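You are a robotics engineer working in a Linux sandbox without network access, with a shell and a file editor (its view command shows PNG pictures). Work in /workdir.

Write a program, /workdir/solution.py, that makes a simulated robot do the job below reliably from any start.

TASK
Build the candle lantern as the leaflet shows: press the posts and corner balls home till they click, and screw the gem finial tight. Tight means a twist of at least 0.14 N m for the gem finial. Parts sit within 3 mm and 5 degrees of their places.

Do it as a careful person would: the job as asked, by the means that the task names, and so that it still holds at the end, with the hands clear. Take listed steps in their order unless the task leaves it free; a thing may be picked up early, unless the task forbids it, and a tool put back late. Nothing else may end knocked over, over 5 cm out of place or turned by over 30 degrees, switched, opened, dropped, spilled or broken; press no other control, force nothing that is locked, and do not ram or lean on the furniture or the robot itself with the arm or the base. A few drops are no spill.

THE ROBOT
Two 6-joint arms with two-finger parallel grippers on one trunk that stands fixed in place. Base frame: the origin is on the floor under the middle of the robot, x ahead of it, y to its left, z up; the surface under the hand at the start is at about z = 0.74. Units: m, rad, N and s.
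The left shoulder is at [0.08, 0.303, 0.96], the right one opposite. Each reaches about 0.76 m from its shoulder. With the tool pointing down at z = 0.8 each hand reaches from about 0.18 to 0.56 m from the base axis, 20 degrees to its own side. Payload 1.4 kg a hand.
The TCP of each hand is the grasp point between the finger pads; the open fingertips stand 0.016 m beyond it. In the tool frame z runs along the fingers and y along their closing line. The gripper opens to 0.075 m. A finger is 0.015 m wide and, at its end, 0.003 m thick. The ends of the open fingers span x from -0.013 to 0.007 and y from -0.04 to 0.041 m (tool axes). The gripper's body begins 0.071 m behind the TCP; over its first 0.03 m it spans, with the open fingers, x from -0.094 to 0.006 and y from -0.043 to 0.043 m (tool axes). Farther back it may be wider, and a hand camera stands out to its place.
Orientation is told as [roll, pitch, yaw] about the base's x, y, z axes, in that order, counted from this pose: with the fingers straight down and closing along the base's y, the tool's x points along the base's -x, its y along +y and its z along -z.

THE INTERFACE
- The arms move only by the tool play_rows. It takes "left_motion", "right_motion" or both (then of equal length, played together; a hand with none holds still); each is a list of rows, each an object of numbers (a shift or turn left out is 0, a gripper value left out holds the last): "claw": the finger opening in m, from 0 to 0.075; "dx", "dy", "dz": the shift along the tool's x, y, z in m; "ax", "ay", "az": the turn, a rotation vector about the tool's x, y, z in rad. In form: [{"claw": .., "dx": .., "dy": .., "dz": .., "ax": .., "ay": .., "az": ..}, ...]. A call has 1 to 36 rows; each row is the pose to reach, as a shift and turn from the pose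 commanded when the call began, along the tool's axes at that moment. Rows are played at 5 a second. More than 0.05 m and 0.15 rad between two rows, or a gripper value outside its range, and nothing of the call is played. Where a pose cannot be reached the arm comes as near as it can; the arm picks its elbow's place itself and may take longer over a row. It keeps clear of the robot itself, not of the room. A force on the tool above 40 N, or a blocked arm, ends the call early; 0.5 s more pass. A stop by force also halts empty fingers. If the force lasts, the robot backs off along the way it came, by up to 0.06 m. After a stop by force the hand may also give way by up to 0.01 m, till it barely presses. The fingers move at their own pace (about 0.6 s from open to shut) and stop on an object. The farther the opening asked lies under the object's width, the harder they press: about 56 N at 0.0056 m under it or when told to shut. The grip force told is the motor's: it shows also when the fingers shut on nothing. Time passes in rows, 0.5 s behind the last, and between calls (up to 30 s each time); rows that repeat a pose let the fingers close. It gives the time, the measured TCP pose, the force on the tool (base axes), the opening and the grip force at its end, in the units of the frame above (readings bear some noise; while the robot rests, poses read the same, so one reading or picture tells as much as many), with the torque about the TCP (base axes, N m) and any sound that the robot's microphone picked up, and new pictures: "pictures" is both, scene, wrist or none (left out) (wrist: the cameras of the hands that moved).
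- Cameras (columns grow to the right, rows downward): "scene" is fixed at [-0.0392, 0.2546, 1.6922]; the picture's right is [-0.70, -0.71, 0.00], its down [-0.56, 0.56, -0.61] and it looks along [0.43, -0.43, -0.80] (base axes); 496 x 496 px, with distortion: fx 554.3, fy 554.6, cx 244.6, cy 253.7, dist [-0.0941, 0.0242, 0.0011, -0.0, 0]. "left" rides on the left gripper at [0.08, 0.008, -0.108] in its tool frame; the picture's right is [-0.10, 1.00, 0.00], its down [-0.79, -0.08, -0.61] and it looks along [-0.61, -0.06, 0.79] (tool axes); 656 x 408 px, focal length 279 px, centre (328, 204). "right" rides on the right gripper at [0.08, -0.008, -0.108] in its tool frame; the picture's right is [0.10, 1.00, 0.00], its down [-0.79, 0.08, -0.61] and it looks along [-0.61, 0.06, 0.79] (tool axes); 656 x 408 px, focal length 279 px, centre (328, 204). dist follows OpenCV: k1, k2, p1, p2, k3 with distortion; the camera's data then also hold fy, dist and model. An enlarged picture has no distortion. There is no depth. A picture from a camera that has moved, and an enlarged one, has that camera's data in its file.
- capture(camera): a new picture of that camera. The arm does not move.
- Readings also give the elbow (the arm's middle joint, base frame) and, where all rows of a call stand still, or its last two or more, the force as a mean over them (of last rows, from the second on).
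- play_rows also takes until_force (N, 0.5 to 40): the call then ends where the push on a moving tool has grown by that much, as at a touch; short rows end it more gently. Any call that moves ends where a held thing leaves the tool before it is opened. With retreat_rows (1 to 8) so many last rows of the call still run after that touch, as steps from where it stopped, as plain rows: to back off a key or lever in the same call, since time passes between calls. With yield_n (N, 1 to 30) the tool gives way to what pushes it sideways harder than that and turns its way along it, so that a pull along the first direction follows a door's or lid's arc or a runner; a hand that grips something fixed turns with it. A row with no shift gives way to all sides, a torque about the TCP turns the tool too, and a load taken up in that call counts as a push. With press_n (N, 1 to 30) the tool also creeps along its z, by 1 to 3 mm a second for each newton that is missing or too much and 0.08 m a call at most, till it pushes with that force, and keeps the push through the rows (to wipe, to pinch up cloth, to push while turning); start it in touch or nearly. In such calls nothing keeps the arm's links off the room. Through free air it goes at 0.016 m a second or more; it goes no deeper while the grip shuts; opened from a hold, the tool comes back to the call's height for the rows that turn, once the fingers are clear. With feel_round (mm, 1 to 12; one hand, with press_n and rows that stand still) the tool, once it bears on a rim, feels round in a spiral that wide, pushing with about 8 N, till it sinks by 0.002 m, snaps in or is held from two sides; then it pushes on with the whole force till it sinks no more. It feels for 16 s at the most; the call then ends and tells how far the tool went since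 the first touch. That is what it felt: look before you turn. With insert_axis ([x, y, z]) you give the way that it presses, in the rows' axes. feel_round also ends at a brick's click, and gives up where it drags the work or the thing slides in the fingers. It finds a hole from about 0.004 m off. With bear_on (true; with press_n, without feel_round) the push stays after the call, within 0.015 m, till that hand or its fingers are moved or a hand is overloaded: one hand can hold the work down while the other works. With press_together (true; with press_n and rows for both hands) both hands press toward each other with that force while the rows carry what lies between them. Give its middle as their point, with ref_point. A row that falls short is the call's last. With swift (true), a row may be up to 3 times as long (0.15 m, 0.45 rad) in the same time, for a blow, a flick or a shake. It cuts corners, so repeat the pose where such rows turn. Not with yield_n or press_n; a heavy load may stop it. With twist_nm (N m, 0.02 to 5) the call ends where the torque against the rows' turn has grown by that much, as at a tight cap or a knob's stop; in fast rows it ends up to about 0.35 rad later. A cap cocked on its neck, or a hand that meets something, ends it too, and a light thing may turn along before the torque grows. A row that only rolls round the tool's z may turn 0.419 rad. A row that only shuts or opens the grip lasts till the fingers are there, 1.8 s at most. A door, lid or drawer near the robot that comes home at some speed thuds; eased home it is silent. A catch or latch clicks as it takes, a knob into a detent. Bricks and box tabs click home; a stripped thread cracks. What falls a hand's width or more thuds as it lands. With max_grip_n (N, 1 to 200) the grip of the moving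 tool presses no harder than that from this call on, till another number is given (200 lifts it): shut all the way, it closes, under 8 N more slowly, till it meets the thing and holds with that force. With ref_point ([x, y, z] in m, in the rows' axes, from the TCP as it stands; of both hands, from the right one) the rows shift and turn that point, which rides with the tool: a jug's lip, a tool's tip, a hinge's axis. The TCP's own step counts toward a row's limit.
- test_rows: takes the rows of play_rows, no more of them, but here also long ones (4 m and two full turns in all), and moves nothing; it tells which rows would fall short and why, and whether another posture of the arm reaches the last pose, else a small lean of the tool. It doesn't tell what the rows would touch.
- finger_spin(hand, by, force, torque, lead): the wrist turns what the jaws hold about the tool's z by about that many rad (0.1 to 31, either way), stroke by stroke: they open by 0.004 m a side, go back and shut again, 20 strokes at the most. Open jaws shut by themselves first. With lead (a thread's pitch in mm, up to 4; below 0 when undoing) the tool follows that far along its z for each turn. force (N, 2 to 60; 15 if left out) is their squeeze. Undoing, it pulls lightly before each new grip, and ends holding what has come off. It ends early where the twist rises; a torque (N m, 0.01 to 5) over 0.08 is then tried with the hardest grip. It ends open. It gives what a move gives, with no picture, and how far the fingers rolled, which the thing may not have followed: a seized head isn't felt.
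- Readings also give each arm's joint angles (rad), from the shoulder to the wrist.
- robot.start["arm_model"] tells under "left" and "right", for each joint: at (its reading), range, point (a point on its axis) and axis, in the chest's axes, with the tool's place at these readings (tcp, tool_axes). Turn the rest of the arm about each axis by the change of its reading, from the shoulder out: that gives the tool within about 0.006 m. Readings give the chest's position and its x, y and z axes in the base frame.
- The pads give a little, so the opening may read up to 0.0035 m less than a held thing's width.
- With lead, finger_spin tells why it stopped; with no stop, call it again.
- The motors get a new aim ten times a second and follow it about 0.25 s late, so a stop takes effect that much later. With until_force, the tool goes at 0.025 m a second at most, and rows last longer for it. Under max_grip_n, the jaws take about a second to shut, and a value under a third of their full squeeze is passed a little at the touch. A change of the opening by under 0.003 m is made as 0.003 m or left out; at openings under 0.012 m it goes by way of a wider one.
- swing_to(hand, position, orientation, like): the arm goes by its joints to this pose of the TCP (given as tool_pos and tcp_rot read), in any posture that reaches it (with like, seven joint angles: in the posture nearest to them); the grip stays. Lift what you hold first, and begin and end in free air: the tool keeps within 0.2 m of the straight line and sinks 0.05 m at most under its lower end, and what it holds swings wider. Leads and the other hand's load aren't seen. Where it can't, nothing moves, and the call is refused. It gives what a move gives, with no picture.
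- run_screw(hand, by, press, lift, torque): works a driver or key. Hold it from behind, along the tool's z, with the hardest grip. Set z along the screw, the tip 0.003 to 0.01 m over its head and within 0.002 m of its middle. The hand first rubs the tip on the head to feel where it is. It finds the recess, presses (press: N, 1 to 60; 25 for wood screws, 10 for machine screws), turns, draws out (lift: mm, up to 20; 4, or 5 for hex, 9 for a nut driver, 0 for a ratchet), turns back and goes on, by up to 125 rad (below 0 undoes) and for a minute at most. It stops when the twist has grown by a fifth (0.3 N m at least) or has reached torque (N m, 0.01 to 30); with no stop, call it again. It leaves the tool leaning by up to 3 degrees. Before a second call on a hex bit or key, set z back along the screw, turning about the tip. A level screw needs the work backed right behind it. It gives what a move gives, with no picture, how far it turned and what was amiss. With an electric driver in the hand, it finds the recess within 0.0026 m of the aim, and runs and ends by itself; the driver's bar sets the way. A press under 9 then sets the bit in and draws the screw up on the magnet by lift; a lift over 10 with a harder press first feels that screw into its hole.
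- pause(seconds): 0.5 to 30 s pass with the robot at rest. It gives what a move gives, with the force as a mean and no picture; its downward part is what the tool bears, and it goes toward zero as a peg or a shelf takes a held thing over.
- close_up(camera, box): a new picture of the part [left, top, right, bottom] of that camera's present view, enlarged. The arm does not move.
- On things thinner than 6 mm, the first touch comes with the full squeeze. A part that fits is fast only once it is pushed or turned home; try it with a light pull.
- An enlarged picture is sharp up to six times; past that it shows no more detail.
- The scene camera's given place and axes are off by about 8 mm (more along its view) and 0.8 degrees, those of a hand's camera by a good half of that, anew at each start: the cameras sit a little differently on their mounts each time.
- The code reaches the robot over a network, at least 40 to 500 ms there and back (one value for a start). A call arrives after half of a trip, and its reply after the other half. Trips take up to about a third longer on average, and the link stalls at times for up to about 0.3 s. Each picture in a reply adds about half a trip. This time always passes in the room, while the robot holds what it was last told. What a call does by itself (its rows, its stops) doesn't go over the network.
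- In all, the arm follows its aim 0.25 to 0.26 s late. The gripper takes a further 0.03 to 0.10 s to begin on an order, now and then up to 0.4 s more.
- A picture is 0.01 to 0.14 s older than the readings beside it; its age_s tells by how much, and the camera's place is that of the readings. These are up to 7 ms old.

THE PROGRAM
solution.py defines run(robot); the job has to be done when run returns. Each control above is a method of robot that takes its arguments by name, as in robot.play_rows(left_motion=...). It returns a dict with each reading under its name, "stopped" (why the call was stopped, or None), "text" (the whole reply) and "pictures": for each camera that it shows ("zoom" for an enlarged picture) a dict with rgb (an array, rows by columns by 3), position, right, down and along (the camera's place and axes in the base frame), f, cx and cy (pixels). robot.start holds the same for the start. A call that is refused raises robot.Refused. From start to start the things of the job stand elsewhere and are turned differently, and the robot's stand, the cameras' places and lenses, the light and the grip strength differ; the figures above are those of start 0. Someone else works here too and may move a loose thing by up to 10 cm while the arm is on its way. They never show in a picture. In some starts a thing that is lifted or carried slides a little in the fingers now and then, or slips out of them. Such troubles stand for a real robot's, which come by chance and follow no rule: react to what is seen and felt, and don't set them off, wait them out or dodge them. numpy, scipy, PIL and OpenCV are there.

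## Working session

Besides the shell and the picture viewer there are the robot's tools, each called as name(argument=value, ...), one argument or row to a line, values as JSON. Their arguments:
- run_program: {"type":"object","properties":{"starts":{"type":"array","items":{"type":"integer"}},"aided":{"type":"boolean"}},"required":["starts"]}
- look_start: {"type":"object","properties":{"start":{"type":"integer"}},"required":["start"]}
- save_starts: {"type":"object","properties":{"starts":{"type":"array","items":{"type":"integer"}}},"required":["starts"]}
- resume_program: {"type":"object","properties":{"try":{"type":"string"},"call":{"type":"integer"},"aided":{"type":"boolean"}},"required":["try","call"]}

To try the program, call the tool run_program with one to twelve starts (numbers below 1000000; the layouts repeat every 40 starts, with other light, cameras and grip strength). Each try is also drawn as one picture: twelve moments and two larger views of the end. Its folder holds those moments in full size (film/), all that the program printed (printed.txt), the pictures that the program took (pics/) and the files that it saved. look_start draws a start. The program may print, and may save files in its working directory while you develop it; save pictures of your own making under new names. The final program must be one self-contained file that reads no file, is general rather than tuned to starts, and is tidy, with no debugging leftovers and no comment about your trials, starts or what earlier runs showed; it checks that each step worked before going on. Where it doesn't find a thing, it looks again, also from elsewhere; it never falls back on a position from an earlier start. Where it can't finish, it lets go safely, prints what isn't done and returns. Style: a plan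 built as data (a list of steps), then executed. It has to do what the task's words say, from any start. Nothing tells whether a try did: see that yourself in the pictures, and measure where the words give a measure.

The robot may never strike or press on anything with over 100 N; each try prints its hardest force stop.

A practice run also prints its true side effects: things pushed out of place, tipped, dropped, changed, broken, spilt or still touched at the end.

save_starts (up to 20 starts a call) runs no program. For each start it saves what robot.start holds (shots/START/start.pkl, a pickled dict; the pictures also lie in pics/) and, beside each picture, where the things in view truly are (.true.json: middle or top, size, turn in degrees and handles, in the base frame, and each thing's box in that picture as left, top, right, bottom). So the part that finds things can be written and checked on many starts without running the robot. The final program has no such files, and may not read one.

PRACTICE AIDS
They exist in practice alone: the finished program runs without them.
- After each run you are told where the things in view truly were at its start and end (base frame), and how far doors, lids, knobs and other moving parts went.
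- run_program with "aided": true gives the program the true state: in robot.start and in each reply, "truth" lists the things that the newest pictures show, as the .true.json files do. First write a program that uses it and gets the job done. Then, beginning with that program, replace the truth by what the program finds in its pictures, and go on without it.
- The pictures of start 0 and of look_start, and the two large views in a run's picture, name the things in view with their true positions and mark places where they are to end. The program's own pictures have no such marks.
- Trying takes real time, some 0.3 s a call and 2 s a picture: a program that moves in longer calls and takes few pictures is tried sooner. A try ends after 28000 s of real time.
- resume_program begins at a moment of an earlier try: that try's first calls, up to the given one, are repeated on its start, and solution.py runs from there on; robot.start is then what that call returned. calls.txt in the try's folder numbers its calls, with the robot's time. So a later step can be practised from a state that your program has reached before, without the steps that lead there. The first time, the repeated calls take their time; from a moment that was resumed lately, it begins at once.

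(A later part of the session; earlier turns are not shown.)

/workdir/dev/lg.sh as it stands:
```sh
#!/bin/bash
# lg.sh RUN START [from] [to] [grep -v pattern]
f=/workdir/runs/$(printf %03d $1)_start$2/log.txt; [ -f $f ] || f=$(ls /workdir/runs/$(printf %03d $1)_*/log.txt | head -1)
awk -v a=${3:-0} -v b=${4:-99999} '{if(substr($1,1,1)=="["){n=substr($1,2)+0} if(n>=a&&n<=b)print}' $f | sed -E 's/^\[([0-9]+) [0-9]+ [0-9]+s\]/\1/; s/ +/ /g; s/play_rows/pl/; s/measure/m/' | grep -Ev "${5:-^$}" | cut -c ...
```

run_program(
  starts=[176,177,178,179,180,181,182,183,184,185],
)

```text
start 176: the program ran to its end; ended at 1741 s after 1301 calls; force stops 0; side effects: none; picture: runs/052_start176/film.png
truly, at the start (base frame, m): lantern plinth middle [0.431, -0.168, 0.753], turned 87.0 degrees; mirror pane middle [0.329, 0.112, 0.797], turned -86.0 degrees; lattice pane middle [0.397, 0.116, 0.797], turned -86.0 degrees; lattice pane middle [0.465, 0.121, 0.797], turned -86.0 degrees; lattice pane middle [0.532, 0.126, 0.797], turned -86.0 degrees; candle cup middle [0.332, -0.332, 0.76], turned 57.0 degrees; battery candle middle [0.362, -0.441, 0.781], turned -86.0 degrees; top frame middle [0.496, -0.365, 0.759], turned -139.0 degrees; lantern roof middle [0.548, -0.515, 0.774], turned -86.0 degrees; grooved post middle [0.339, -0.008, 0.808], turned -86.0 degrees; grooved post middle [0.406, -0.003, 0.808], turned -86.0 degrees; grooved post middle [0.474, 0.001, 0.808], turned -86.0 degrees; grooved post middle [0.542, 0.006, 0.808], turned -86.0 degrees; gem finial middle [0.365, -0.551, 0.76], turned -86.0 degrees; corner ball middle [0.303, -0.535, 0.75], turned -150.0 degrees; corner ball middle [0.416, -0.492, 0.758], turned -86.0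 degrees
truly, at the end (base frame, m): lantern plinth middle [0.384, -0.175, 0.753], turned 86.0 degrees; mirror pane middle [0.434, -0.18, 0.809], turned -94.0 degrees; lattice pane middle [0.388, -0.125, 0.809], turned 176.0 degrees; lattice pane middle [0.381, -0.226, 0.809], turned 176.0 degrees; lattice pane middle [0.334, -0.171, 0.809], turned -94.0 degrees; candle cup middle [0.384, -0.176, 0.772], turned 22.0 degrees; battery candle middle [0.383, -0.177, 0.797], turned 112.0 degrees; top frame middle [0.384, -0.176, 0.871], turned -95.0 degrees; lantern roof middle [0.384, -0.176, 0.895], turned -95.0 degrees; grooved post middle [0.438, -0.129, 0.808], turned -94.0 degrees; grooved post middle [0.431, -0.229, 0.808], turned 177.0 degrees; grooved post middle [0.338, -0.122, 0.808], turned -4.0 degrees; grooved post middle [0.331, -0.222, 0.808], turned -94.0 degrees; gem finial middle [0.384, -0.176, 0.924], turned 153.0 degrees; corner ball middle [0.441, -0.127, 0.885], turned -34.0 degrees; corner ball middle [0.327, -0.224, 0.885], turned 72.0 degrees
calls 1301 done 20

start 177: the program ran to its end; ended at 1730 s after 1363 calls; force stops 0; side effects: none; picture: runs/052_start177/film.png
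truly, at the start (base frame, m): lantern plinth middle [0.494, -0.193, 0.753], turned -92.0 degrees; mirror pane middle [0.337, 0.068, 0.797], turned -85.0 degrees; lattice pane middle [0.405, 0.073, 0.797], turned -85.0 degrees; lattice pane middle [0.472, 0.079, 0.797], turned -85.0 degrees; lattice pane middle [0.54, 0.084, 0.797], turned -85.0 degrees; candle cup middle [0.33, -0.374, 0.76], turned -30.0 degrees; battery candle middle [0.325, -0.449, 0.781], turned 156.0 degrees; top frame middle [0.488, -0.388, 0.759], turned 171.0 degrees; lantern roof middle [0.577, -0.65, 0.771], turned 136.0 degrees; grooved post middle [0.348, -0.052, 0.808], turned -85.0 degrees; grooved post middle [0.416, -0.046, 0.808], turned -85.0 degrees; grooved post middle [0.484, -0.041, 0.808], turned -85.0 degrees; grooved post middle [0.551, -0.035, 0.808], turned -85.0 degrees; gem finial middle [0.36, -0.586, 0.76], turned -90.0 degrees; corner ball middle [0.498, -0.652, 0.749], turned 143.0 degrees; corner ball middle [0.304, -0.612, 0.75], turned -114.0 degrees
truly, at the end (base frame, m): lantern plinth middle [0.395, -0.208, 0.753], turned -91.0 degrees; mirror pane middle [0.445, -0.21, 0.809], turned -92.0 degrees; lattice pane middle [0.397, -0.158, 0.809], turned 179.0 degrees; lattice pane middle [0.395, -0.258, 0.809], turned 179.0 degrees; lattice pane middle [0.345, -0.208, 0.809], turned -92.0 degrees; candle cup middle [0.396, -0.208, 0.772], turned -121.0 degrees; battery candle middle [0.396, -0.207, 0.797], turned -168.0 degrees; top frame middle [0.395, -0.208, 0.871], turned 88.0 degrees; lantern roof middle [0.395, -0.209, 0.895], turned 177.0 degrees; grooved post middle [0.446, -0.16, 0.808], turned 179.0 degrees; grooved post middle [0.444, -0.26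, 0.808], turned 178.0 degrees; grooved post middle [0.346, -0.157, 0.808], turned -91.0 degrees; grooved post middle [0.344, -0.257, 0.808], turned -91.0 degrees; gem finial middle [0.395, -0.209, 0.924], turned -23.0 degrees; corner ball middle [0.344, -0.153, 0.885], turned 99.0 degrees; corner ball middle [0.34, -0.259, 0.885], turned -27.0 degrees
calls 1363 done 20

start 178: the program ran to its end; ended at 1464 s after 1312 calls; force stops 1, the hardest at 40 N; side effects: none; picture: runs/052_start178/film.png
truly, at the start (base frame, m): lantern plinth middle [0.516, -0.041, 0.753], turned -111.0 degrees; mirror pane middle [0.348, 0.239, 0.797], turned -92.0 degrees; lattice pane middle [0.416, 0.236, 0.797], turned -92.0 degrees; lattice pane middle [0.484, 0.234, 0.797], turned -92.0 degrees; lattice pane middle [0.552, 0.232, 0.797], turned -92.0 degrees; candle cup middle [0.368, -0.217, 0.76], turned 178.0 degrees; battery candle middle [0.355, -0.328, 0.781], turned -90.0 degrees; top frame middle [0.493, -0.233, 0.759], turned 98.0 degrees; lantern roof middle [0.535, -0.414, 0.774], turned -90.0 degrees; grooved post middle [0.345, 0.119, 0.808], turned -92.0 degrees; grooved post middle [0.413, 0.116, 0.808], turned -92.0 degrees; grooved post middle [0.481, 0.114, 0.808], turned -92.0 degrees; grooved post middle [0.549, 0.112, 0.808], turned -92.0 degrees; gem finial middle [0.35, -0.438, 0.76], turned -90.0 degrees; corner ball middle [0.294, -0.214, 0.75], turned 157.0 degrees; corner ball middle [0.336, -0.276, 0.758], turned -66.0 degrees
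truly, at the end (base frame, m): lantern plinth middle [0.336, -0.078, 0.753], turned -123.0 degrees; lattice pane middle [0.307, -0.119, 0.809], turned -33.0 degrees; lattice pane middle [0.295, -0.05, 0.809], turned -123.0 degrees; top frame middle [0.336, -0.077, 0.871], turned 56.0 degrees; lantern roof middle [0.336, -0.078, 0.895], turned -33.0 degrees; grooved post middle [0.35, -0.147, 0.808], turned -124.0 degrees; grooved post middle [0.266, -0.092, 0.808], turned 146.0 degrees; gem finial middle [0.336, -0.078, 0.924], turned 130.0 degrees; corner ball middle [0.262, -0.092, 0.885], turned -72.0 degrees; corner ball middle [0.409, -0.063, 0.885], turned -9.0 degrees; corner ball middle [0.35, -0.151, 0.885], turned 7.0 degrees; corner ball middle [0.321, -0.004, 0.885], turned -18.0 degrees; roof board middle [0.46, -0.333, 0.758], turned -90.0 degrees
calls 1312 done 20 139 candle is not where it should be

start 179: the program ran to its end; ended at 1589 s after 1339 calls; force stops 0; side effects: none; picture: runs/052_start179/film.png
truly, at the start (base frame, m): lantern plinth middle [0.404, -0.178, 0.753], turned -88.0 degrees; mirror pane middle [0.279, 0.081, 0.797], turned -90.0 degrees; lattice pane middle [0.347, 0.081, 0.797], turned -90.0 degrees; lattice pane middle [0.415, 0.081, 0.797], turned -90.0 degrees; lattice pane middle [0.483, 0.081, 0.797], turned -90.0 degrees; candle cup middle [0.281, -0.355, 0.758], turned -120.0 degrees; battery candle middle [0.343, -0.664, 0.759], turned -178.0 degrees; top frame middle [0.431, -0.368, 0.759], turned 21.0 degrees; lantern roof middle [0.486, -0.558, 0.774], turned -85.0 degrees; grooved post middle [0.28, -0.039, 0.808], turned -90.0 degrees; grooved post middle [0.348, -0.039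, 0.808], turned -90.0 degrees; grooved post middle [0.416, -0.039, 0.808], turned -90.0 degrees; grooved post middle [0.484, -0.039, 0.808], turned -90.0 degrees; gem finial middle [0.306, -0.438, 0.76], turned -16.0 degrees; corner ball middle [0.327, -0.495, 0.758], turned -127.0 degrees; corner ball middle [0.256, -0.506, 0.758], turned -179.0 degrees
truly, at the end (base frame, m): lantern plinth middle [0.403, -0.177, 0.753], turned -88.0 degrees; mirror pane middle [0.453, -0.175, 0.809], turned -88.0 degrees; lattice pane middle [0.402, -0.128, 0.809], turned -178.0 degrees; lattice pane middle [0.405, -0.227, 0.809], turned -179.0 degrees; lattice pane middle [0.354, -0.18, 0.809], turned -88.0 degrees; candle cup middle [0.403, -0.178, 0.772], turned 126.0 degrees; battery candle middle [0.402, -0.179, 0.797], turned 160.0 degrees; top frame middle [0.403, -0.177, 0.871], turned -88.0 degrees; lantern roof middle [0.403, -0.177, 0.895], turned -88.0 degrees; grooved post middle [0.451, -0.126, 0.808], turned -177.0 degrees; grooved post middle [0.455, -0.226, 0.808], turned 92.0 degrees; grooved post middle [0.352, -0.129, 0.808], turned -88.0 degrees; grooved post middle [0.355, -0.229, 0.808], turned -88.0 degrees; gem finial middle [0.403, -0.177, 0.924], turned 170.0 degrees; corner ball middle [0.352, -0.232, 0.885], turned -8.0 degrees; corner ball middle [0.455, -0.123, 0.885], turned -88.0 degrees
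calls 1339 done 20 1102 finial is not where it should be

start 180: the program ran to its end; ended at 1796 s after 1206 calls; force stops 0; side effects: none; picture: runs/052_start180/film.png
truly, at the start (base frame, m): lantern plinth middle [0.488, -0.197, 0.753], turned -157.0 degrees; mirror pane middle [0.316, 0.081, 0.797], turned -93.0 degrees; lattice pane middle [0.384, 0.077, 0.797], turned -93.0 degrees; lattice pane middle [0.452, 0.073, 0.797], turned -93.0 degrees; lattice pane middle [0.52, 0.069, 0.797], turned -93.0 degrees; candle cup middle [0.32, -0.359, 0.76], turned -163.0 degrees; battery candle middle [0.304, -0.478, 0.781], turned -89.0 degrees; top frame middle [0.452, -0.382, 0.759], turned 167.0 degrees; lantern roof middle [0.486, -0.561, 0.774], turned -89.0 degrees; grooved post middle [0.311, -0.039, 0.808], turned -93.0 degrees; grooved post middle [0.378, -0.043, 0.808], turned -93.0 degrees; grooved post middle [0.446, -0.047, 0.808], turned -93.0 degrees; grooved post middle [0.514, -0.051, 0.808], turned -93.0 degrees; gem finial middle [0.405, -0.505, 0.76], turned 126.0 degrees; corner ball middle [0.293, -0.433, 0.758], turned 94.0 degrees; corner ball middle [0.347, -0.603, 0.758], turned 96.0 degrees
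truly, at the end (base frame, m): lantern plinth middle [0.409, -0.183, 0.753], turned -160.0 degrees; mirror pane middle [0.456, -0.166, 0.809], turned 110.0 degrees; lattice pane middle [0.392, -0.136, 0.809], turned -160.0 degrees; lattice pane middle [0.427, -0.23, 0.809], turned -160.0 degrees; lattice pane middle [0.362, -0.2, 0.809], turned -69.0 degrees; top frame middle [0.409, -0.182, 0.871], turned 20.0 degrees; lantern roof middle [0.409, -0.183, 0.895], turned -70.0 degrees; grooved post middle [0.438, -0.119, 0.808], turned 110.0 degrees; grooved post middle [0.473, -0.212, 0.808], turned 111.0 degrees; grooved post middle [0.344, -0.154, 0.808], turned -69.0 degrees; grooved post middle [0.379, -0.247, 0.808], turned -70.0 degrees; gem finial middle [0.409, -0.183, 0.924], turned -176.0 degrees; corner ball middle [0.341, -0.151, 0.885], turned -96.0 degrees; corner ball middle [0.477, -0.214, 0.885], turned -5.0 degrees; corner ball middle [0.44, -0.114, 0.885], turned -94.0 degrees; corner ball middle [0.378, -0.25, 0.885], turned -39.0 degrees
calls 1206 done 20 80 plinth is not where it should be

start 181: the program ran to its end; ended at 1595 s after 1420 calls; force stops 0; side effects: none; picture: runs/052_start181/film.png
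truly, at the start (base frame, m): lantern plinth middle [0.474, -0.182, 0.753], turned -8.0 degrees; mirror pane middle [0.27, 0.136, 0.797], turned -90.0 degrees; lattice pane middle [0.338, 0.136, 0.797], turned -90.0 degrees; lattice pane middle [0.406, 0.136, 0.797], turned -90.0 degrees; lattice pane middle [0.474, 0.136, 0.797], turned -90.0 degrees; candle cup middle [0.273, -0.327, 0.76], turned -33.0 degrees; battery candle middle [0.329, -0.426, 0.781], turned 145.0 degrees; top frame middle [0.453, -0.375, 0.759], turned -90.0 degrees; lantern roof middle [0.503, -0.59, 0.771], turned 136.0 degrees; grooved post middle [0.272, 0.016, 0.808], turned -90.0 degrees; grooved post middle [0.34, 0.016, 0.808], turned -90.0 degrees; grooved post middle [0.408, 0.016, 0.808], turned -90.0 degrees; grooved post middle [0.476, 0.016, 0.808], turned -90.0 degrees; gem finial middle [0.239, -0.591, 0.753], turned -25.0 degrees; corner ball middle [0.22, -0.399, 0.75], turned 112.0 degrees; corner ball middle [0.354, -0.515, 0.758], turned -21.0 degrees
truly, at the end (base frame, m): lantern plinth middle [0.375, -0.198, 0.753], turned -9.0 degrees; lattice pane middle [0.368, -0.247, 0.809], turned 172.0 degrees; candle cup middle [0.374, -0.198, 0.772], turned -25.0 degrees; battery candle middle [0.374, -0.197, 0.797], turned -158.0 degrees; top frame middle [0.375, -0.198, 0.871], turned -10.0 degrees; lantern roof middle [0.375, -0.198, 0.895], turned 170.0 degrees; grooved post middle [0.432, -0.156, 0.808], turned -99.0 degrees; grooved post middle [0.416, -0.255, 0.808], turned 171.0 degrees; grooved post middle [0.333, -0.141, 0.808], turned 171.0 degrees; grooved post middle [0.317, -0.239, 0.808], turned -8.0 degrees; gem finial middle [0.375, -0.198, 0.924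], turned 102.0 degrees; corner ball middle [0.418, -0.259, 0.885], turned 2.0 degrees; corner ball middle [0.331, -0.137, 0.885], turned 91.0 degrees; corner ball middle [0.313, -0.241, 0.885], turned -93.0 degrees; corner ball middle [0.436, -0.155, 0.885], turned 167.0 degrees; roof board middle [0.408, -0.43, 0.758], turned -90.0 degrees
calls 1420 done 20

start 182: the program ran to its end; ended at 1600 s after 1344 calls; force stops 0; side effects: none; picture: runs/052_start182/film.png
truly, at the start (base frame, m): lantern plinth middle [0.458, -0.085, 0.753], turned 100.0 degrees; mirror pane middle [0.413, 0.176, 0.797], turned -89.0 degrees; lattice pane middle [0.481, 0.178, 0.797], turned -89.0 degrees; lattice pane middle [0.549, 0.18, 0.797], turned -89.0 degrees; lattice pane middle [0.617, 0.181, 0.797], turned -89.0 degrees; candle cup middle [0.351, -0.242, 0.758], turned 51.0 degrees; battery candle middle [0.37, -0.347, 0.781], turned -70.0 degrees; top frame middle [0.553, -0.325, 0.759], turned -90.0 degrees; lantern roof middle [0.582, -0.479, 0.774], turned 79.0 degrees; grooved post middle [0.417, 0.057, 0.808], turned -89.0 degrees; grooved post middle [0.485, 0.058, 0.808], turned -89.0 degrees; grooved post middle [0.553, 0.06, 0.808], turned -89.0 degrees; grooved post middle [0.621, 0.061, 0.808], turned -89.0 degrees; gem finial middle [0.344, -0.562, 0.754], turned 112.0 degrees; corner ball middle [0.451, -0.374, 0.758], turned -26.0 degrees; corner ball middle [0.453, -0.43, 0.758], turned -90.0 degrees
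truly, at the end (base frame, m): lantern plinth middle [0.35, -0.116, 0.753], turned 90.0 degrees; mirror pane middle [0.4, -0.116, 0.809], turned -90.0 degrees; lattice pane middle [0.349, -0.066, 0.809], turned 0.0 degrees; lattice pane middle [0.35, -0.166, 0.809], turned 0.0 degrees; lattice pane middle [0.3, -0.116, 0.809], turned -90.0 degrees; candle cup middle [0.351, -0.117, 0.772], turned -158.0 degrees; battery candle middle [0.35, -0.117, 0.797], turned 161.0 degrees; top frame middle [0.349, -0.116, 0.871], turned -90.0 degrees; lantern roof middle [0.35, -0.116, 0.895], turned 89.0 degrees; grooved post middle [0.4, -0.066, 0.808], turned -90.0 degrees; grooved post middle [0.4, -0.166, 0.808], turned -92.0 degrees; grooved post middle [0.3, -0.066, 0.808], turned -180.0 degrees; grooved post middle [0.3, -0.166, 0.808], turned -180.0 degrees; gem finial middle [0.35, -0.116, 0.924], turned -61.0 degrees; corner ball middle [0.403, -0.063, 0.885], turned -160.0 degrees; corner ball middle [0.402, -0.169, 0.885], turned 133.0 degrees
calls 1344 done 20 566 fingers do not get round pane 2

start 183: the program ran to its end; ended at 2008 s after 1245 calls; force stops 0; side effects: none; picture: runs/052_start183/film.png
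truly, at the start (base frame, m): lantern plinth middle [0.44, -0.134, 0.753], turned 117.0 degrees; mirror pane middle [0.238, 0.18, 0.797], turned -93.0 degrees; lattice pane middle [0.306, 0.177, 0.797], turned -93.0 degrees; lattice pane middle [0.374, 0.174, 0.797], turned -93.0 degrees; lattice pane middle [0.442, 0.17, 0.797], turned -93.0 degrees; candle cup middle [0.216, -0.281, 0.76], turned -180.0 degrees; battery candle middle [0.19, -0.396, 0.777], turned 168.0 degrees; top frame middle [0.403, -0.325, 0.759], turned -90.0 degrees; lantern roof middle [0.446, -0.52, 0.773], turned -97.0 degrees; grooved post middle [0.234, 0.06, 0.808], turned -93.0 degrees; grooved post middle [0.302, 0.057, 0.808], turned -93.0 degrees; grooved post middle [0.37, 0.054, 0.808], turned -93.0 degrees; grooved post middle [0.438, 0.05, 0.808], turned -93.0 degrees; gem finial middle [0.248, -0.485, 0.76], turned -90.0 degrees; corner ball middle [0.269, -0.438, 0.758], turned 120.0 degrees; corner ball middle [0.347, -0.455, 0.758], turned 174.0 degrees
truly, at the end (base frame, m): lantern plinth middle [0.315, -0.085, 0.753], turned 104.0 degrees; mirror pane middle [0.364, -0.073, 0.809], turned -76.0 degrees; lattice pane middle [0.304, -0.037, 0.809], turned 14.0 degrees; lattice pane middle [0.328, -0.133, 0.809], turned -166.0 degrees; lattice pane middle [0.267, -0.097, 0.809], turned -75.0 degrees; candle cup middle [0.315, -0.084, 0.772], turned 92.0 degrees; battery candle middle [0.316, -0.083, 0.797], turned 124.0 degrees; top frame middle [0.315, -0.085, 0.871], turned 14.0 degrees; lantern roof middle [0.315, -0.085, 0.895], turned 12.0 degrees; grooved post middle [0.376, -0.121, 0.808], turned -75.0 degrees; grooved post middle [0.351, -0.024, 0.808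], turned 15.0 degrees; grooved post middle [0.254, -0.049, 0.808], turned -76.0 degrees; grooved post middle [0.279, -0.146, 0.808], turned -165.0 degrees; gem finial middle [0.315, -0.085, 0.924], turned 80.0 degrees; corner ball middle [0.379, -0.124, 0.885], turned -151.0 degrees; corner ball middle [0.276, -0.149, 0.885], turned -143.0 degrees
calls 1245 done 20

start 184: the program ran to its end; ended at 1551 s after 1348 calls; force stops 0; side effects: none; picture: runs/052_start184/film.png
truly, at the start (base frame, m): lantern plinth middle [0.485, -0.225, 0.753], turned -144.0 degrees; mirror pane middle [0.379, 0.089, 0.797], turned -92.0 degrees; lattice pane middle [0.447, 0.087, 0.797], turned -92.0 degrees; lattice pane middle [0.515, 0.085, 0.797], turned -92.0 degrees; lattice pane middle [0.582, 0.083, 0.797], turned -92.0 degrees; candle cup middle [0.403, -0.395, 0.76], turned -90.0 degrees; battery candle middle [0.438, -0.485, 0.781], turned -4.0 degrees; top frame middle [0.553, -0.425, 0.759], turned -90.0 degrees; lantern roof middle [0.583, -0.562, 0.774], turned -90.0 degrees; grooved post middle [0.376, -0.031, 0.808], turned -92.0 degrees; grooved post middle [0.444, -0.033, 0.808], turned -92.0 degrees; grooved post middle [0.512, -0.035, 0.808], turned -92.0 degrees; grooved post middle [0.58, -0.037, 0.808], turned -92.0 degrees; gem finial middle [0.439, -0.543, 0.76], turned 37.0 degrees; corner ball middle [0.326, -0.477, 0.75], turned -166.0 degrees; corner ball middle [0.471, -0.601, 0.758], turned 25.0 degrees
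truly, at the end (base frame, m): lantern plinth middle [0.391, -0.225, 0.753], turned -156.0 degrees; mirror pane middle [0.438, -0.205, 0.809], turned 114.0 degrees; lattice pane middle [0.371, -0.18, 0.809], turned -156.0 degrees; lattice pane middle [0.413, -0.271, 0.809], turned -156.0 degrees; candle cup middle [0.391, -0.226, 0.772], turned -83.0 degrees; battery candle middle [0.39, -0.226, 0.797], turned -129.0 degrees; top frame middle [0.392, -0.224, 0.871], turned 114.0 degrees; lantern roof middle [0.392, -0.225, 0.895], turned -66.0 degrees; grooved post middle [0.417, -0.159, 0.808], turned -66.0 degrees; grooved post middle [0.457, -0.25, 0.808], turned -66.0 degrees; grooved post middle [0.325, -0.2, 0.808], turned -66.0 degrees; grooved post middle [0.366, -0.291, 0.808], turned -66.0 degrees; gem finial middle [0.392, -0.225, 0.924], turned 55.0 degrees; corner ball middle [0.418, -0.154, 0.885], turned -140.0 degrees; corner ball middle [0.462, -0.251, 0.885], turned -88.0 degrees; corner ball middle [0.365, -0.294, 0.885], turned -116.0 degrees
calls 1348 done 20 502 no camera shows seat for pane 1

start 185: the program ran to its end; ended at 2010 s after 1495 calls; force stops 0; side effects: none; picture: runs/052_start185/film.png
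truly, at the start (base frame, m): lantern plinth middle [0.441, 0.042, 0.753], turned 92.0 degrees; mirror pane middle [0.411, 0.31, 0.797], turned -88.0 degrees; lattice pane middle [0.479, 0.312, 0.797], turned -88.0 degrees; lattice pane middle [0.547, 0.314, 0.797], turned -88.0 degrees; lattice pane middle [0.615, 0.316, 0.797], turned -88.0 degrees; candle cup middle [0.399, -0.114, 0.76], turned -120.0 degrees; battery candle middle [0.416, -0.208, 0.781], turned 135.0 degrees; top frame middle [0.53, -0.134, 0.759], turned -11.0 degrees; lantern roof middle [0.598, -0.368, 0.773], turned 19.0 degrees; grooved post middle [0.416, 0.19, 0.808], turned -88.0 degrees; grooved post middle [0.483, 0.192, 0.808], turned -88.0 degrees; grooved post middle [0.551, 0.194, 0.808], turned -88.0 degrees; grooved post middle [0.619, 0.196, 0.808], turned -88.0 degrees; gem finial middle [0.36, -0.283, 0.76], turned -127.0 degrees; corner ball middle [0.479, -0.237, 0.758], turned -157.0 degrees; corner ball middle [0.555, -0.259, 0.758], turned -86.0 degrees
truly, at the end (base frame, m): lantern plinth middle [0.388, 0.064, 0.753], turned 78.0 degrees; lattice pane middle [0.378, 0.015, 0.809], turned -13.0 degrees; lattice pane middle [0.34, 0.076, 0.809], turned -103.0 degrees; top frame middle [0.388, 0.064, 0.871], turned -13.0 degrees; lantern roof middle [0.389, 0.063, 0.895], turned 77.0 degrees; grooved post middle [0.426, 0.004, 0.808], turned 169.0 degrees; grooved post middle [0.329, 0.026, 0.808], turned -102.0 degrees; gem finial middle [0.389, 0.063, 0.924], turned -170.0 degrees; corner ball middle [0.325, 0.025, 0.885], turned 26.0 degrees; corner ball middle [0.452, 0.103, 0.885], turned 81.0 degrees; corner ball middle [0.428, 0.0, 0.885], turned -15.0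 degrees; corner ball middle [0.349, 0.128, 0.885], turned 121.0 degrees
calls 1495 done 20 1091 ball 1 is where no hand can take it
```

```bash
cd /workdir; n=$(grep -m1 "hardest" runs/052_start178/log.txt | sed -E 's/^\[([0-9]+).*/\1/'); W=260 dev/lg.sh 52 178 $((n-8)) $((n+8)) 'm . (right|left|tray) ' | sed -E "s/\{'stops so far[^}]*\}//" | head -40; echo; W=150 dev/lg.sh 52 185 1080 1125 'm . (right|left|tray|rack) ' | head -50
```

```text
351 m r plinth True sup 0.84 seen 0.33 surp 2 moved [ 1.5 0.6 -0.2 0.1 -0. 0. ] z2.6
352 m r post 4 True sup 0.83 seen 0.79 surp 2 moved [ 0.1 0.3 0.4 0.2 -0.1 -0.1] z4.4
353 pl r 4 [-4.39 -0.35 14.96 0.41 0.15 -0.81] F[1. 0. 1.] T[-0.06 0. 0.01] w6.5 
354 pl r 4 [ 1.13 1.04 -0.05 -0.69 -0.05 0.48] F[-1. -1. 2.] T[-0.04 0.03 -0.01] w6.5 
355 m r plinth True sup 0.83 seen 0.32 surp 4 moved [ 1.2 -1.5 -0.4 -0.1 0. -0.2] z2.6
356 m r post 4 True sup 0.81 seen 0.71 surp 1 moved [-0.1 0.1 0.4 0.1 -0. -0.1] z4.2
357 pl r 3 [ 1.71 -0.08 13.4 -0.1 -0.14 0.21] F[0. 1. 2.] T[-0.05 0. -0.01] w6.5 
358 pl r 2 [ 0.28 -0.09 7.25 0.07 -0.14 -0.02] F[1. 1. 2.] T[-0.05 0. -0.02] w6.5 
359 pl r 13 [-0.62 1.84 1.41 -0.48 -0.14 0.13] F[-2. -1. 0.] T[ 0.04 -0.05 0.02] w7.3 {'stopped': 'stopped in row 6 (right hand): the force on the tool passed its limit at 40 N (the readings are from after the stop); the commanded pose is now the md one', 'hea
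359 TEXT heard: snap | stops so far: 1, the hardest at 40 N | stopped in row 6 (right hand): the force on the tool passed its limit at 40 N (the readings are from after the stop); the commanded pose is now the md one
359 POKED 26 [-1.4 0.27 -7.33] True
360 pl r 6 [ 0.02 0.96 -30.21 0. -0. -0. ] F[ 0. 0. -5.] T[-0.03 -0.07 0. ] w7.3 
361 pl r 2 [0. 0. 0. 0. 0. 0.] F[-0. -0. -2.] T[ 0.11 -0.04 0. ] w14.3 
361 CHECKPOINT mirror pane at the back
362 FETCH mirror right cost 4.6 tilt 48 [ 8.2 0. 78.53] slant 0
363 pl r 13 [-163.97 -254.79 10.54 21.27 -46.26 42.76] F[1. 0. 1.] T[-0.08 0. -0.02] w14.3 
363 NOT THERE 3 [ -5.26 -0.51 -17.27 -0.9 1.39 0.38] [ 0.94 0.75 1.32 0.31 -0.43 -0.41] (array([ 0.94, 0.77, 1.34, 0.29, -0.44, -0.4 ]), np.float64(0.4352537892581479)) [0.939, 0.745, 0.0, 1.325, 0.305, 1.141, -0.407]
364 pl r 3 [13.48 5.49 10.92 -1.2 0.97 0.76] F[ 0. -0. 0.] T[-0.08 -0.04 -0.04] w14.3 
365 m r rack True sup 0.78 seen 0.17 surp 7 moved [-1.8 -4. -1.5 -0.5 0.4 0. ] z1.0
366 m r mirror True sup 0.73 seen 0.77 surp 2 moved [-0.5 1.3 -0. -0.1 -2.1 0.1] z2.1

1080 m l ball 4 True sup 0.79 seen 0.90 surp 7 moved [-0.7 0.1 1. 0. -0. 0.1] z4.5
1081 pl l 4 [-4.6 0.07 12.01 -0.51 0.59 0.85] F[ 2. -2. 1.] T[ 0.02 0.06 -0.01] w5.9 
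1082 pl l 4 [ 0.61 -0.62 0.02 0.32 0.2 -0.14] F[0. 0. 2.] T[-0.01 0.05 0. ] w5.9 
1083 pl l 4 [ 0.14 -2.14 -0.01 0.38 0.02 -0.04] F[ 2. -1. 1.] T[0.03 0.04 0.01] w5.9 
1084 pl l 4 [ 0.57 1.48 -0.04 -0.47 0.14 -0.26] F[ 0. -1. 0.] T[ 0.03 0.06 -0.04] w5.9 
1085 m l frame True sup 0.88 seen 0.73 surp 1 moved [ 0.2 0.8 -0. 0.1 -0. 0. ] z1.5
1086 m l ball 4 True sup 0.74 seen 0.79 surp 1 moved [-0.2 0.2 0.3 0. -0. 0. ] z4.5
1087 pl l 3 [ 0.51 -0.43 10.45 0.13 -0.15 0.04] F[ 1. -0. 2.] T[0.01 0.04 0.06] w5.9 
1088 pl l 3 [-0.89 -0.35 10.03 0.41 -0.17 0.17] F[-0. 0. 3.] T[ 0. 0.05 -0.05] w5.9 
1089 pl l 13 [ 0.12 -1.37 -2.1 0.2 -0.16 0.23] F[ 0. -0. 2.] T[-0.01 0.09 -0.04] w5.9 {'heard': 'snap'}
1089 POKED 20 [-0.19 0.44 0.49] True
1090 pl l 6 [ 0.58 1.9 -31.4 -0.23 0.32 0.28] F[-1. 0. -2.] T[-0.01 -0.04 0.03] w5.9 
1091 pl l 2 [0. 0. 0. 0. 0. 0.] F[-1. 0. -0.] T[ 0.01 -0.01 0.01] w13.7 
1091 CHECKPOINT near right ball
1091 TROUBLE near right ball : the ball 1 is where no hand can take it
1092 pl l 28 [ 212.14 -390.27 -61.82 -0.52 2.92 -187.39] F[-1. -1. -1.] T[ 0.01 -0.03 -0.03] w13.7 
1094 pl r 14 [124.88 369.8 33.73 0.91 -7.17 -4.54] F[-5. -1. -3.] T[ 0.02 -0.01 0.03] w13.7 
1095 m r plinth None sup 0.00 seen 0.00 surp -1 moved [ 0. -0. 0. 0. -0. -0.] z1.0
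1096 m r ball 1 False sup 0.02 seen 0.93 surp -1 moved [-0. 0. 0. 0. 0. -0.] z4.5
1097 examine ball 1 sup 0.88 seen 0.94 col 1.00 [ 0.47 -0.23 0.76] tilt 15/0
1097 FRONT 293.8931014420573 216.00000000000009
1098 FETCH ball 1 right cost 2.1 tilt 3 [-1.73 1. 11.5 ] slant 0
1099 pl r 7 [-23.55 12.23 180.76 -1.23 11.52 -16.63] F[-7. -1. -0.] T[ 0.04 0.03 -0.02] w35.9 
1100 m r ball 1 True sup 0.80 seen 0.93 surp 2 moved [ 0.5 -1.9 0.4 -0.2 -0.2 -0.2] z4.5
1102 pl r 2 [-1.14 -3.32 14.71 -0.48 0.18 -0.03] F[-8. 0. 2.] T[-0.04 0. -0.04] w35.9 
1103 pl r 1 [ 1.86 -0.97 0.07 -0.03 0.38 -0.05] F[-9. -0. 2.] T[-0.07 -0.08 -0.05] w35.9 
1104 m r ball 1 True sup 0.77 seen 0.93 surp 1 moved [-0.4 -0.7 0.2 0.7 0.7 -0.1] z4.5
1106 pl r 3 [-0.71 -1.02 19.97 -0.15 0.49 -0.2 ] F[ 6. 1. -1.] T[-0.09 0.04 0. ] w35.9 
1107 pl r 1 [ 1.01 -0.65 1.95 0.2 0.48 0.17] F[-9. -0. 2.] T[-0.06 -0.08 -0.04] w35.9 
1108 pl r 2 [0. 0. 0. 0. 0. 0.] F[-0. 1. 1.] T[-0.05 -0.02 0. ] w21.5 
1109 pl r 6 [ 2.32 1.12 -35.19 -0.32 0.02 0.11] F[ 0. 0. -0.] T[-0.02 -0.02 0.02] w21.5 
1110 m r ball 1 True sup 0.59 seen 0.66 surp 1 moved [ 0.8 -0.5 0.7 0.4 -0.3 -0. ] z4.5
1111 m r ball 1 True sup 0.57 seen 0.66 surp 0 moved [-0. 0. 0. 0.3 0.1 -0. ] z4.5
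1111 PLACE costs [0.85 0.88 0.89]
1113 pl r 28 [ 355.84 161.85 -251.92 -64.05 -92.32 -141.27] F[3. 2. 0.] T[-0.04 0.07 0.05] w21.5 
1114 m r ball 1 True sup 0.86 seen 0.66 surp 0 moved [ 0. -0. -0. -0.5 -0. 0.2] z4.5
1115 pl l 25 [ 348.53 -294.63 -114.41 53.39 -83.8 122.6 ] F[-0. 2. 2.] T[ 0.07 0.1 -0.04] w29.6 
1116 m l ball 1 True sup 0.57 seen 0.73 surp 2 moved [ 1.9 -1.1 -2.9 1.7 1.1 3.4] z4.5
1116 INSPECT [ 0.06 -0.04 -1. ]
1117 m r ball 1 True sup 0.88 seen 0.65 surp 0 moved [ 0. -0.1 -0. 0. 0. -0. ] z4.5
1117 PLACE costs [0.95 0.96 1.03]
1118 pl l 25 [ 311.6 31.99 -350.94 -53.87 84.35 -122.43] F[ 0. -2. 1.] T[-0.05 0.03 0.01] w29.6 
1120 pl r 14 [156.78 94.2 -11.9 -64.07 46.29 -8.39] F[-2. -3. -1.] T[ 0.06 -0.02 -0.04] w21.5 
1121 m r ball 1 True sup 0.77 seen 0.65 surp 0 moved [ 0. -0. 0. 0. -0. -0.] z4.5
1122 m r frame True sup 0.92 seen 0.55 surp 0 moved [-0.3 0.8 0.2 0. -0. 0.1] z2.0
1122 ALIGN [ 1.42 0.94 21.89 0.99 -0.46 0.04] doubt 0.35
1123 pl r 4 [-0.14 1.64 16.12 -1.01 0.16 -0.03] F[ 1. -0. 1.] T[0.01 0.08 0.01] w21.5 
1124 pl r 4 [ 0.45 0.9 -0.05 0.06 -0.4 0.19] F[1. 1. 1.] T[-0.03 0. 0.01] w21.5 
1125 m r ball 1 True sup 0.78 seen 0.65 surp 0 moved [ 0. -0. 0. 0. -0. 0.] z4.5
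```

```bash
cd /workdir; W=140 dev/lg.sh 52 184 484 504 'm . (right|left|tray) ' | head -40; echo; W=150 dev/lg.sh 52 182 552 570 'm . (right|left|tray|rack) ' | head -30
```

```text
484 m l plinth None sup 0.66 seen 0.04 surp -1 moved [-0. -0. 0. 0. 0. -0.] z2.3
485 m l post 1 True sup 0.78 seen 0.53 surp 1 moved [-0.1 0.1 -0.2 -0. 0. -0. ] z3.0
486 m l post 3 True sup 0.77 seen 0.67 surp 0 moved [ 0.1 -0.1 0. -0. -0. 0. ] z2.9
487 m l post 2 True sup 0.78 seen 0.44 surp 7 moved [ 0.2 -0. 0.4 -0.1 -0.1 0.3] z3.1
488 m l post 4 True sup 0.84 seen 0.65 surp 8 moved [-0.1 0.1 -0.3 0. 0. -0.5] z3.2
489 m l pane 1 True sup 0.73 seen 0.88 surp 1 moved [ 0. -0.3 0.1 0. 0.1 -0. ] z2.9
489 ALIGN [-0.1 -1.58 4.75 -0.08 -0.34 0.26] doubt 0.22
490 pl r 5 [-1.51 0.87 -0.67 -0.11 0.17 0.35] F[-0. -0. 1.] T[ 0.03 -0.03 0.03] w2.0 
491 pl r 4 [ 0.23 0.06 -0.19 -0.18 0.39 0.44] F[-0. 0. 2.] T[-0.04 0.05 0.03] w2.0 
492 m r pane 1 True sup 0.76 seen 0.56 surp 0 moved [ 0.1 0.1 -0. 0. -0.1 0. ] z1.7
493 m r plinth True sup 0.77 seen 0.12 surp 1 moved [-0.5 0.2 -0.3 0. 0.1 -0. ] z2.7
494 m r post 3 True sup 0.86 seen 0.33 surp 0 moved [-0. -0.1 0.1 0. 0. 0. ] z4.5
495 m r post 1 True sup 0.81 seen 0.48 surp 0 moved [-0.1 0.1 0.1 0. -0. 0. ] z3.6
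496 m l plinth None sup 0.64 seen 0.04 surp -1 moved [ 0. -0. 0. 0. 0. 0.] z2.4
497 m l post 1 True sup 0.78 seen 0.53 surp 0 moved [-0. 0.1 -0.1 -0. 0. -0. ] z3.0
498 m l post 3 True sup 0.78 seen 0.67 surp 0 moved [ 0.1 0. 0. -0. -0. 0. ] z2.9
499 m l post 2 True sup 0.87 seen 0.48 surp 10 moved [ 1.5 -1.1 0.1 1.7 0.9 4.9] z3.1
500 m l post 4 True sup 0.78 seen 0.68 surp 4 moved [-3.5 5.2 -0.2 -0. 0. -4.9] z3.2
501 m l pane 1 True sup 0.76 seen 0.90 surp 0 moved [-0. -0.2 -0. 0. 0.1 -0. ] z2.9
501 ALIGN [-2.06 -0.19 8.58 0.05 -0.05 1.05] doubt 2.10
502 pl r 2 [-4.37 -0.41 -9.71 0.03 -0.02 0. ] F[-0. 0. -2.] T[-0.02 -0.08 -0.01] w2.0 
502 TROUBLE left lattice pane : no camera shows the seat for the pane 1
503 m r pane 1 True sup 0.77 seen 0.56 surp 0 moved [ 0.1 0.1 -0. 0. -0.1 0. ] z1.7
503 PLACE costs [ 3.4 1000000.4]
504 pl l 25 [ 138.56 -57.37 -601.88 -80.21 30.72 -123.23] F[2. 0. 0.] T[-0.05 -0.04 -0.01] w13.9 

552 pl r 16 [ 75.51 -154.38 -284.03 38.06 41.41 76.09] F[-4. 6. -4.] T[ 0. -0.09 0.07] w14.6 
553 FETCH pane 2 left cost 6.6 tilt 48 [-8.2 0. 78.53] slant 0
554 pl l 18 [-181.18 296.28 107.21 50.85 -19.36 73.2 ] F[1. 0. 1.] T[0.03 0.11 0.02] w16.2 
556 m l pane 2 True sup 0.65 seen 0.68 surp 1 moved [ 0. -0.3 -0.1 0.1 -1.9 0. ] z2.3
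558 pl l 3 [ 5.88 -5.9 19.27 -0.47 -0.02 0.87] F[5. 1. 0.] T[ 0.04 0. -0.02] w16.2 
559 pl l 1 [-4.53 0.3 -4. -0.35 0.2 0.28] F[ 3. 1. -1.] T[ 0.02 -0.01 -0.06] w16.2 
560 m l pane 2 True sup 0.69 seen 0.71 surp 0 moved [-0.3 -0.8 -0.2 -0. 0. -0.1] z2.1
562 pl l 7 [-2.21 1. 55.85 -0.01 -0.04 -0.04] F[7. 1. 0.] T[-0.02 0. -0.07] w16.2 
563 pl l 1 [ 6.72 -0.43 3.74 0.35 0.35 -0.61] F[-2. -0. 1.] T[-0.02 0.02 -0.02] w16.2 
564 pl l 1 [-0.02 1.25 0.04 -0.41 0.11 0.32] F[8. 2. 0.] T[-0.02 0.08 -0.03] w16.2 
565 pl l 1 [ 0.01 -2.13 -0.11 0.32 -0.09 -0.11] F[-6. 0. 0.] T[0.11 0. 0.05] w16.2 
566 pl l 7 [ -4.35 5.91 -73.33 1.27 -0.08 -0.92] F[ 6. 1. -0.] T[-0.02 -0.02 -0.05] w16.2 
566 TROUBLE right lattice pane : the fingers do not get round the pane 2
567 FETCH pane 2 left cost 9.1 tilt 48 [-8.2 0. 78.53] slant 0
568 pl l 3 [ 4.18 -4.37 1.3 -1.31 -0.38 0.91] F[ 8. 2. -0.] T[ 0.02 0.09 -0.01] w16.2 
570 m l pane 2 True sup 0.67 seen 0.74 surp 1 moved [-0.3 -0.1 -0.1 -0. 0.1 0.1] z2.1
```

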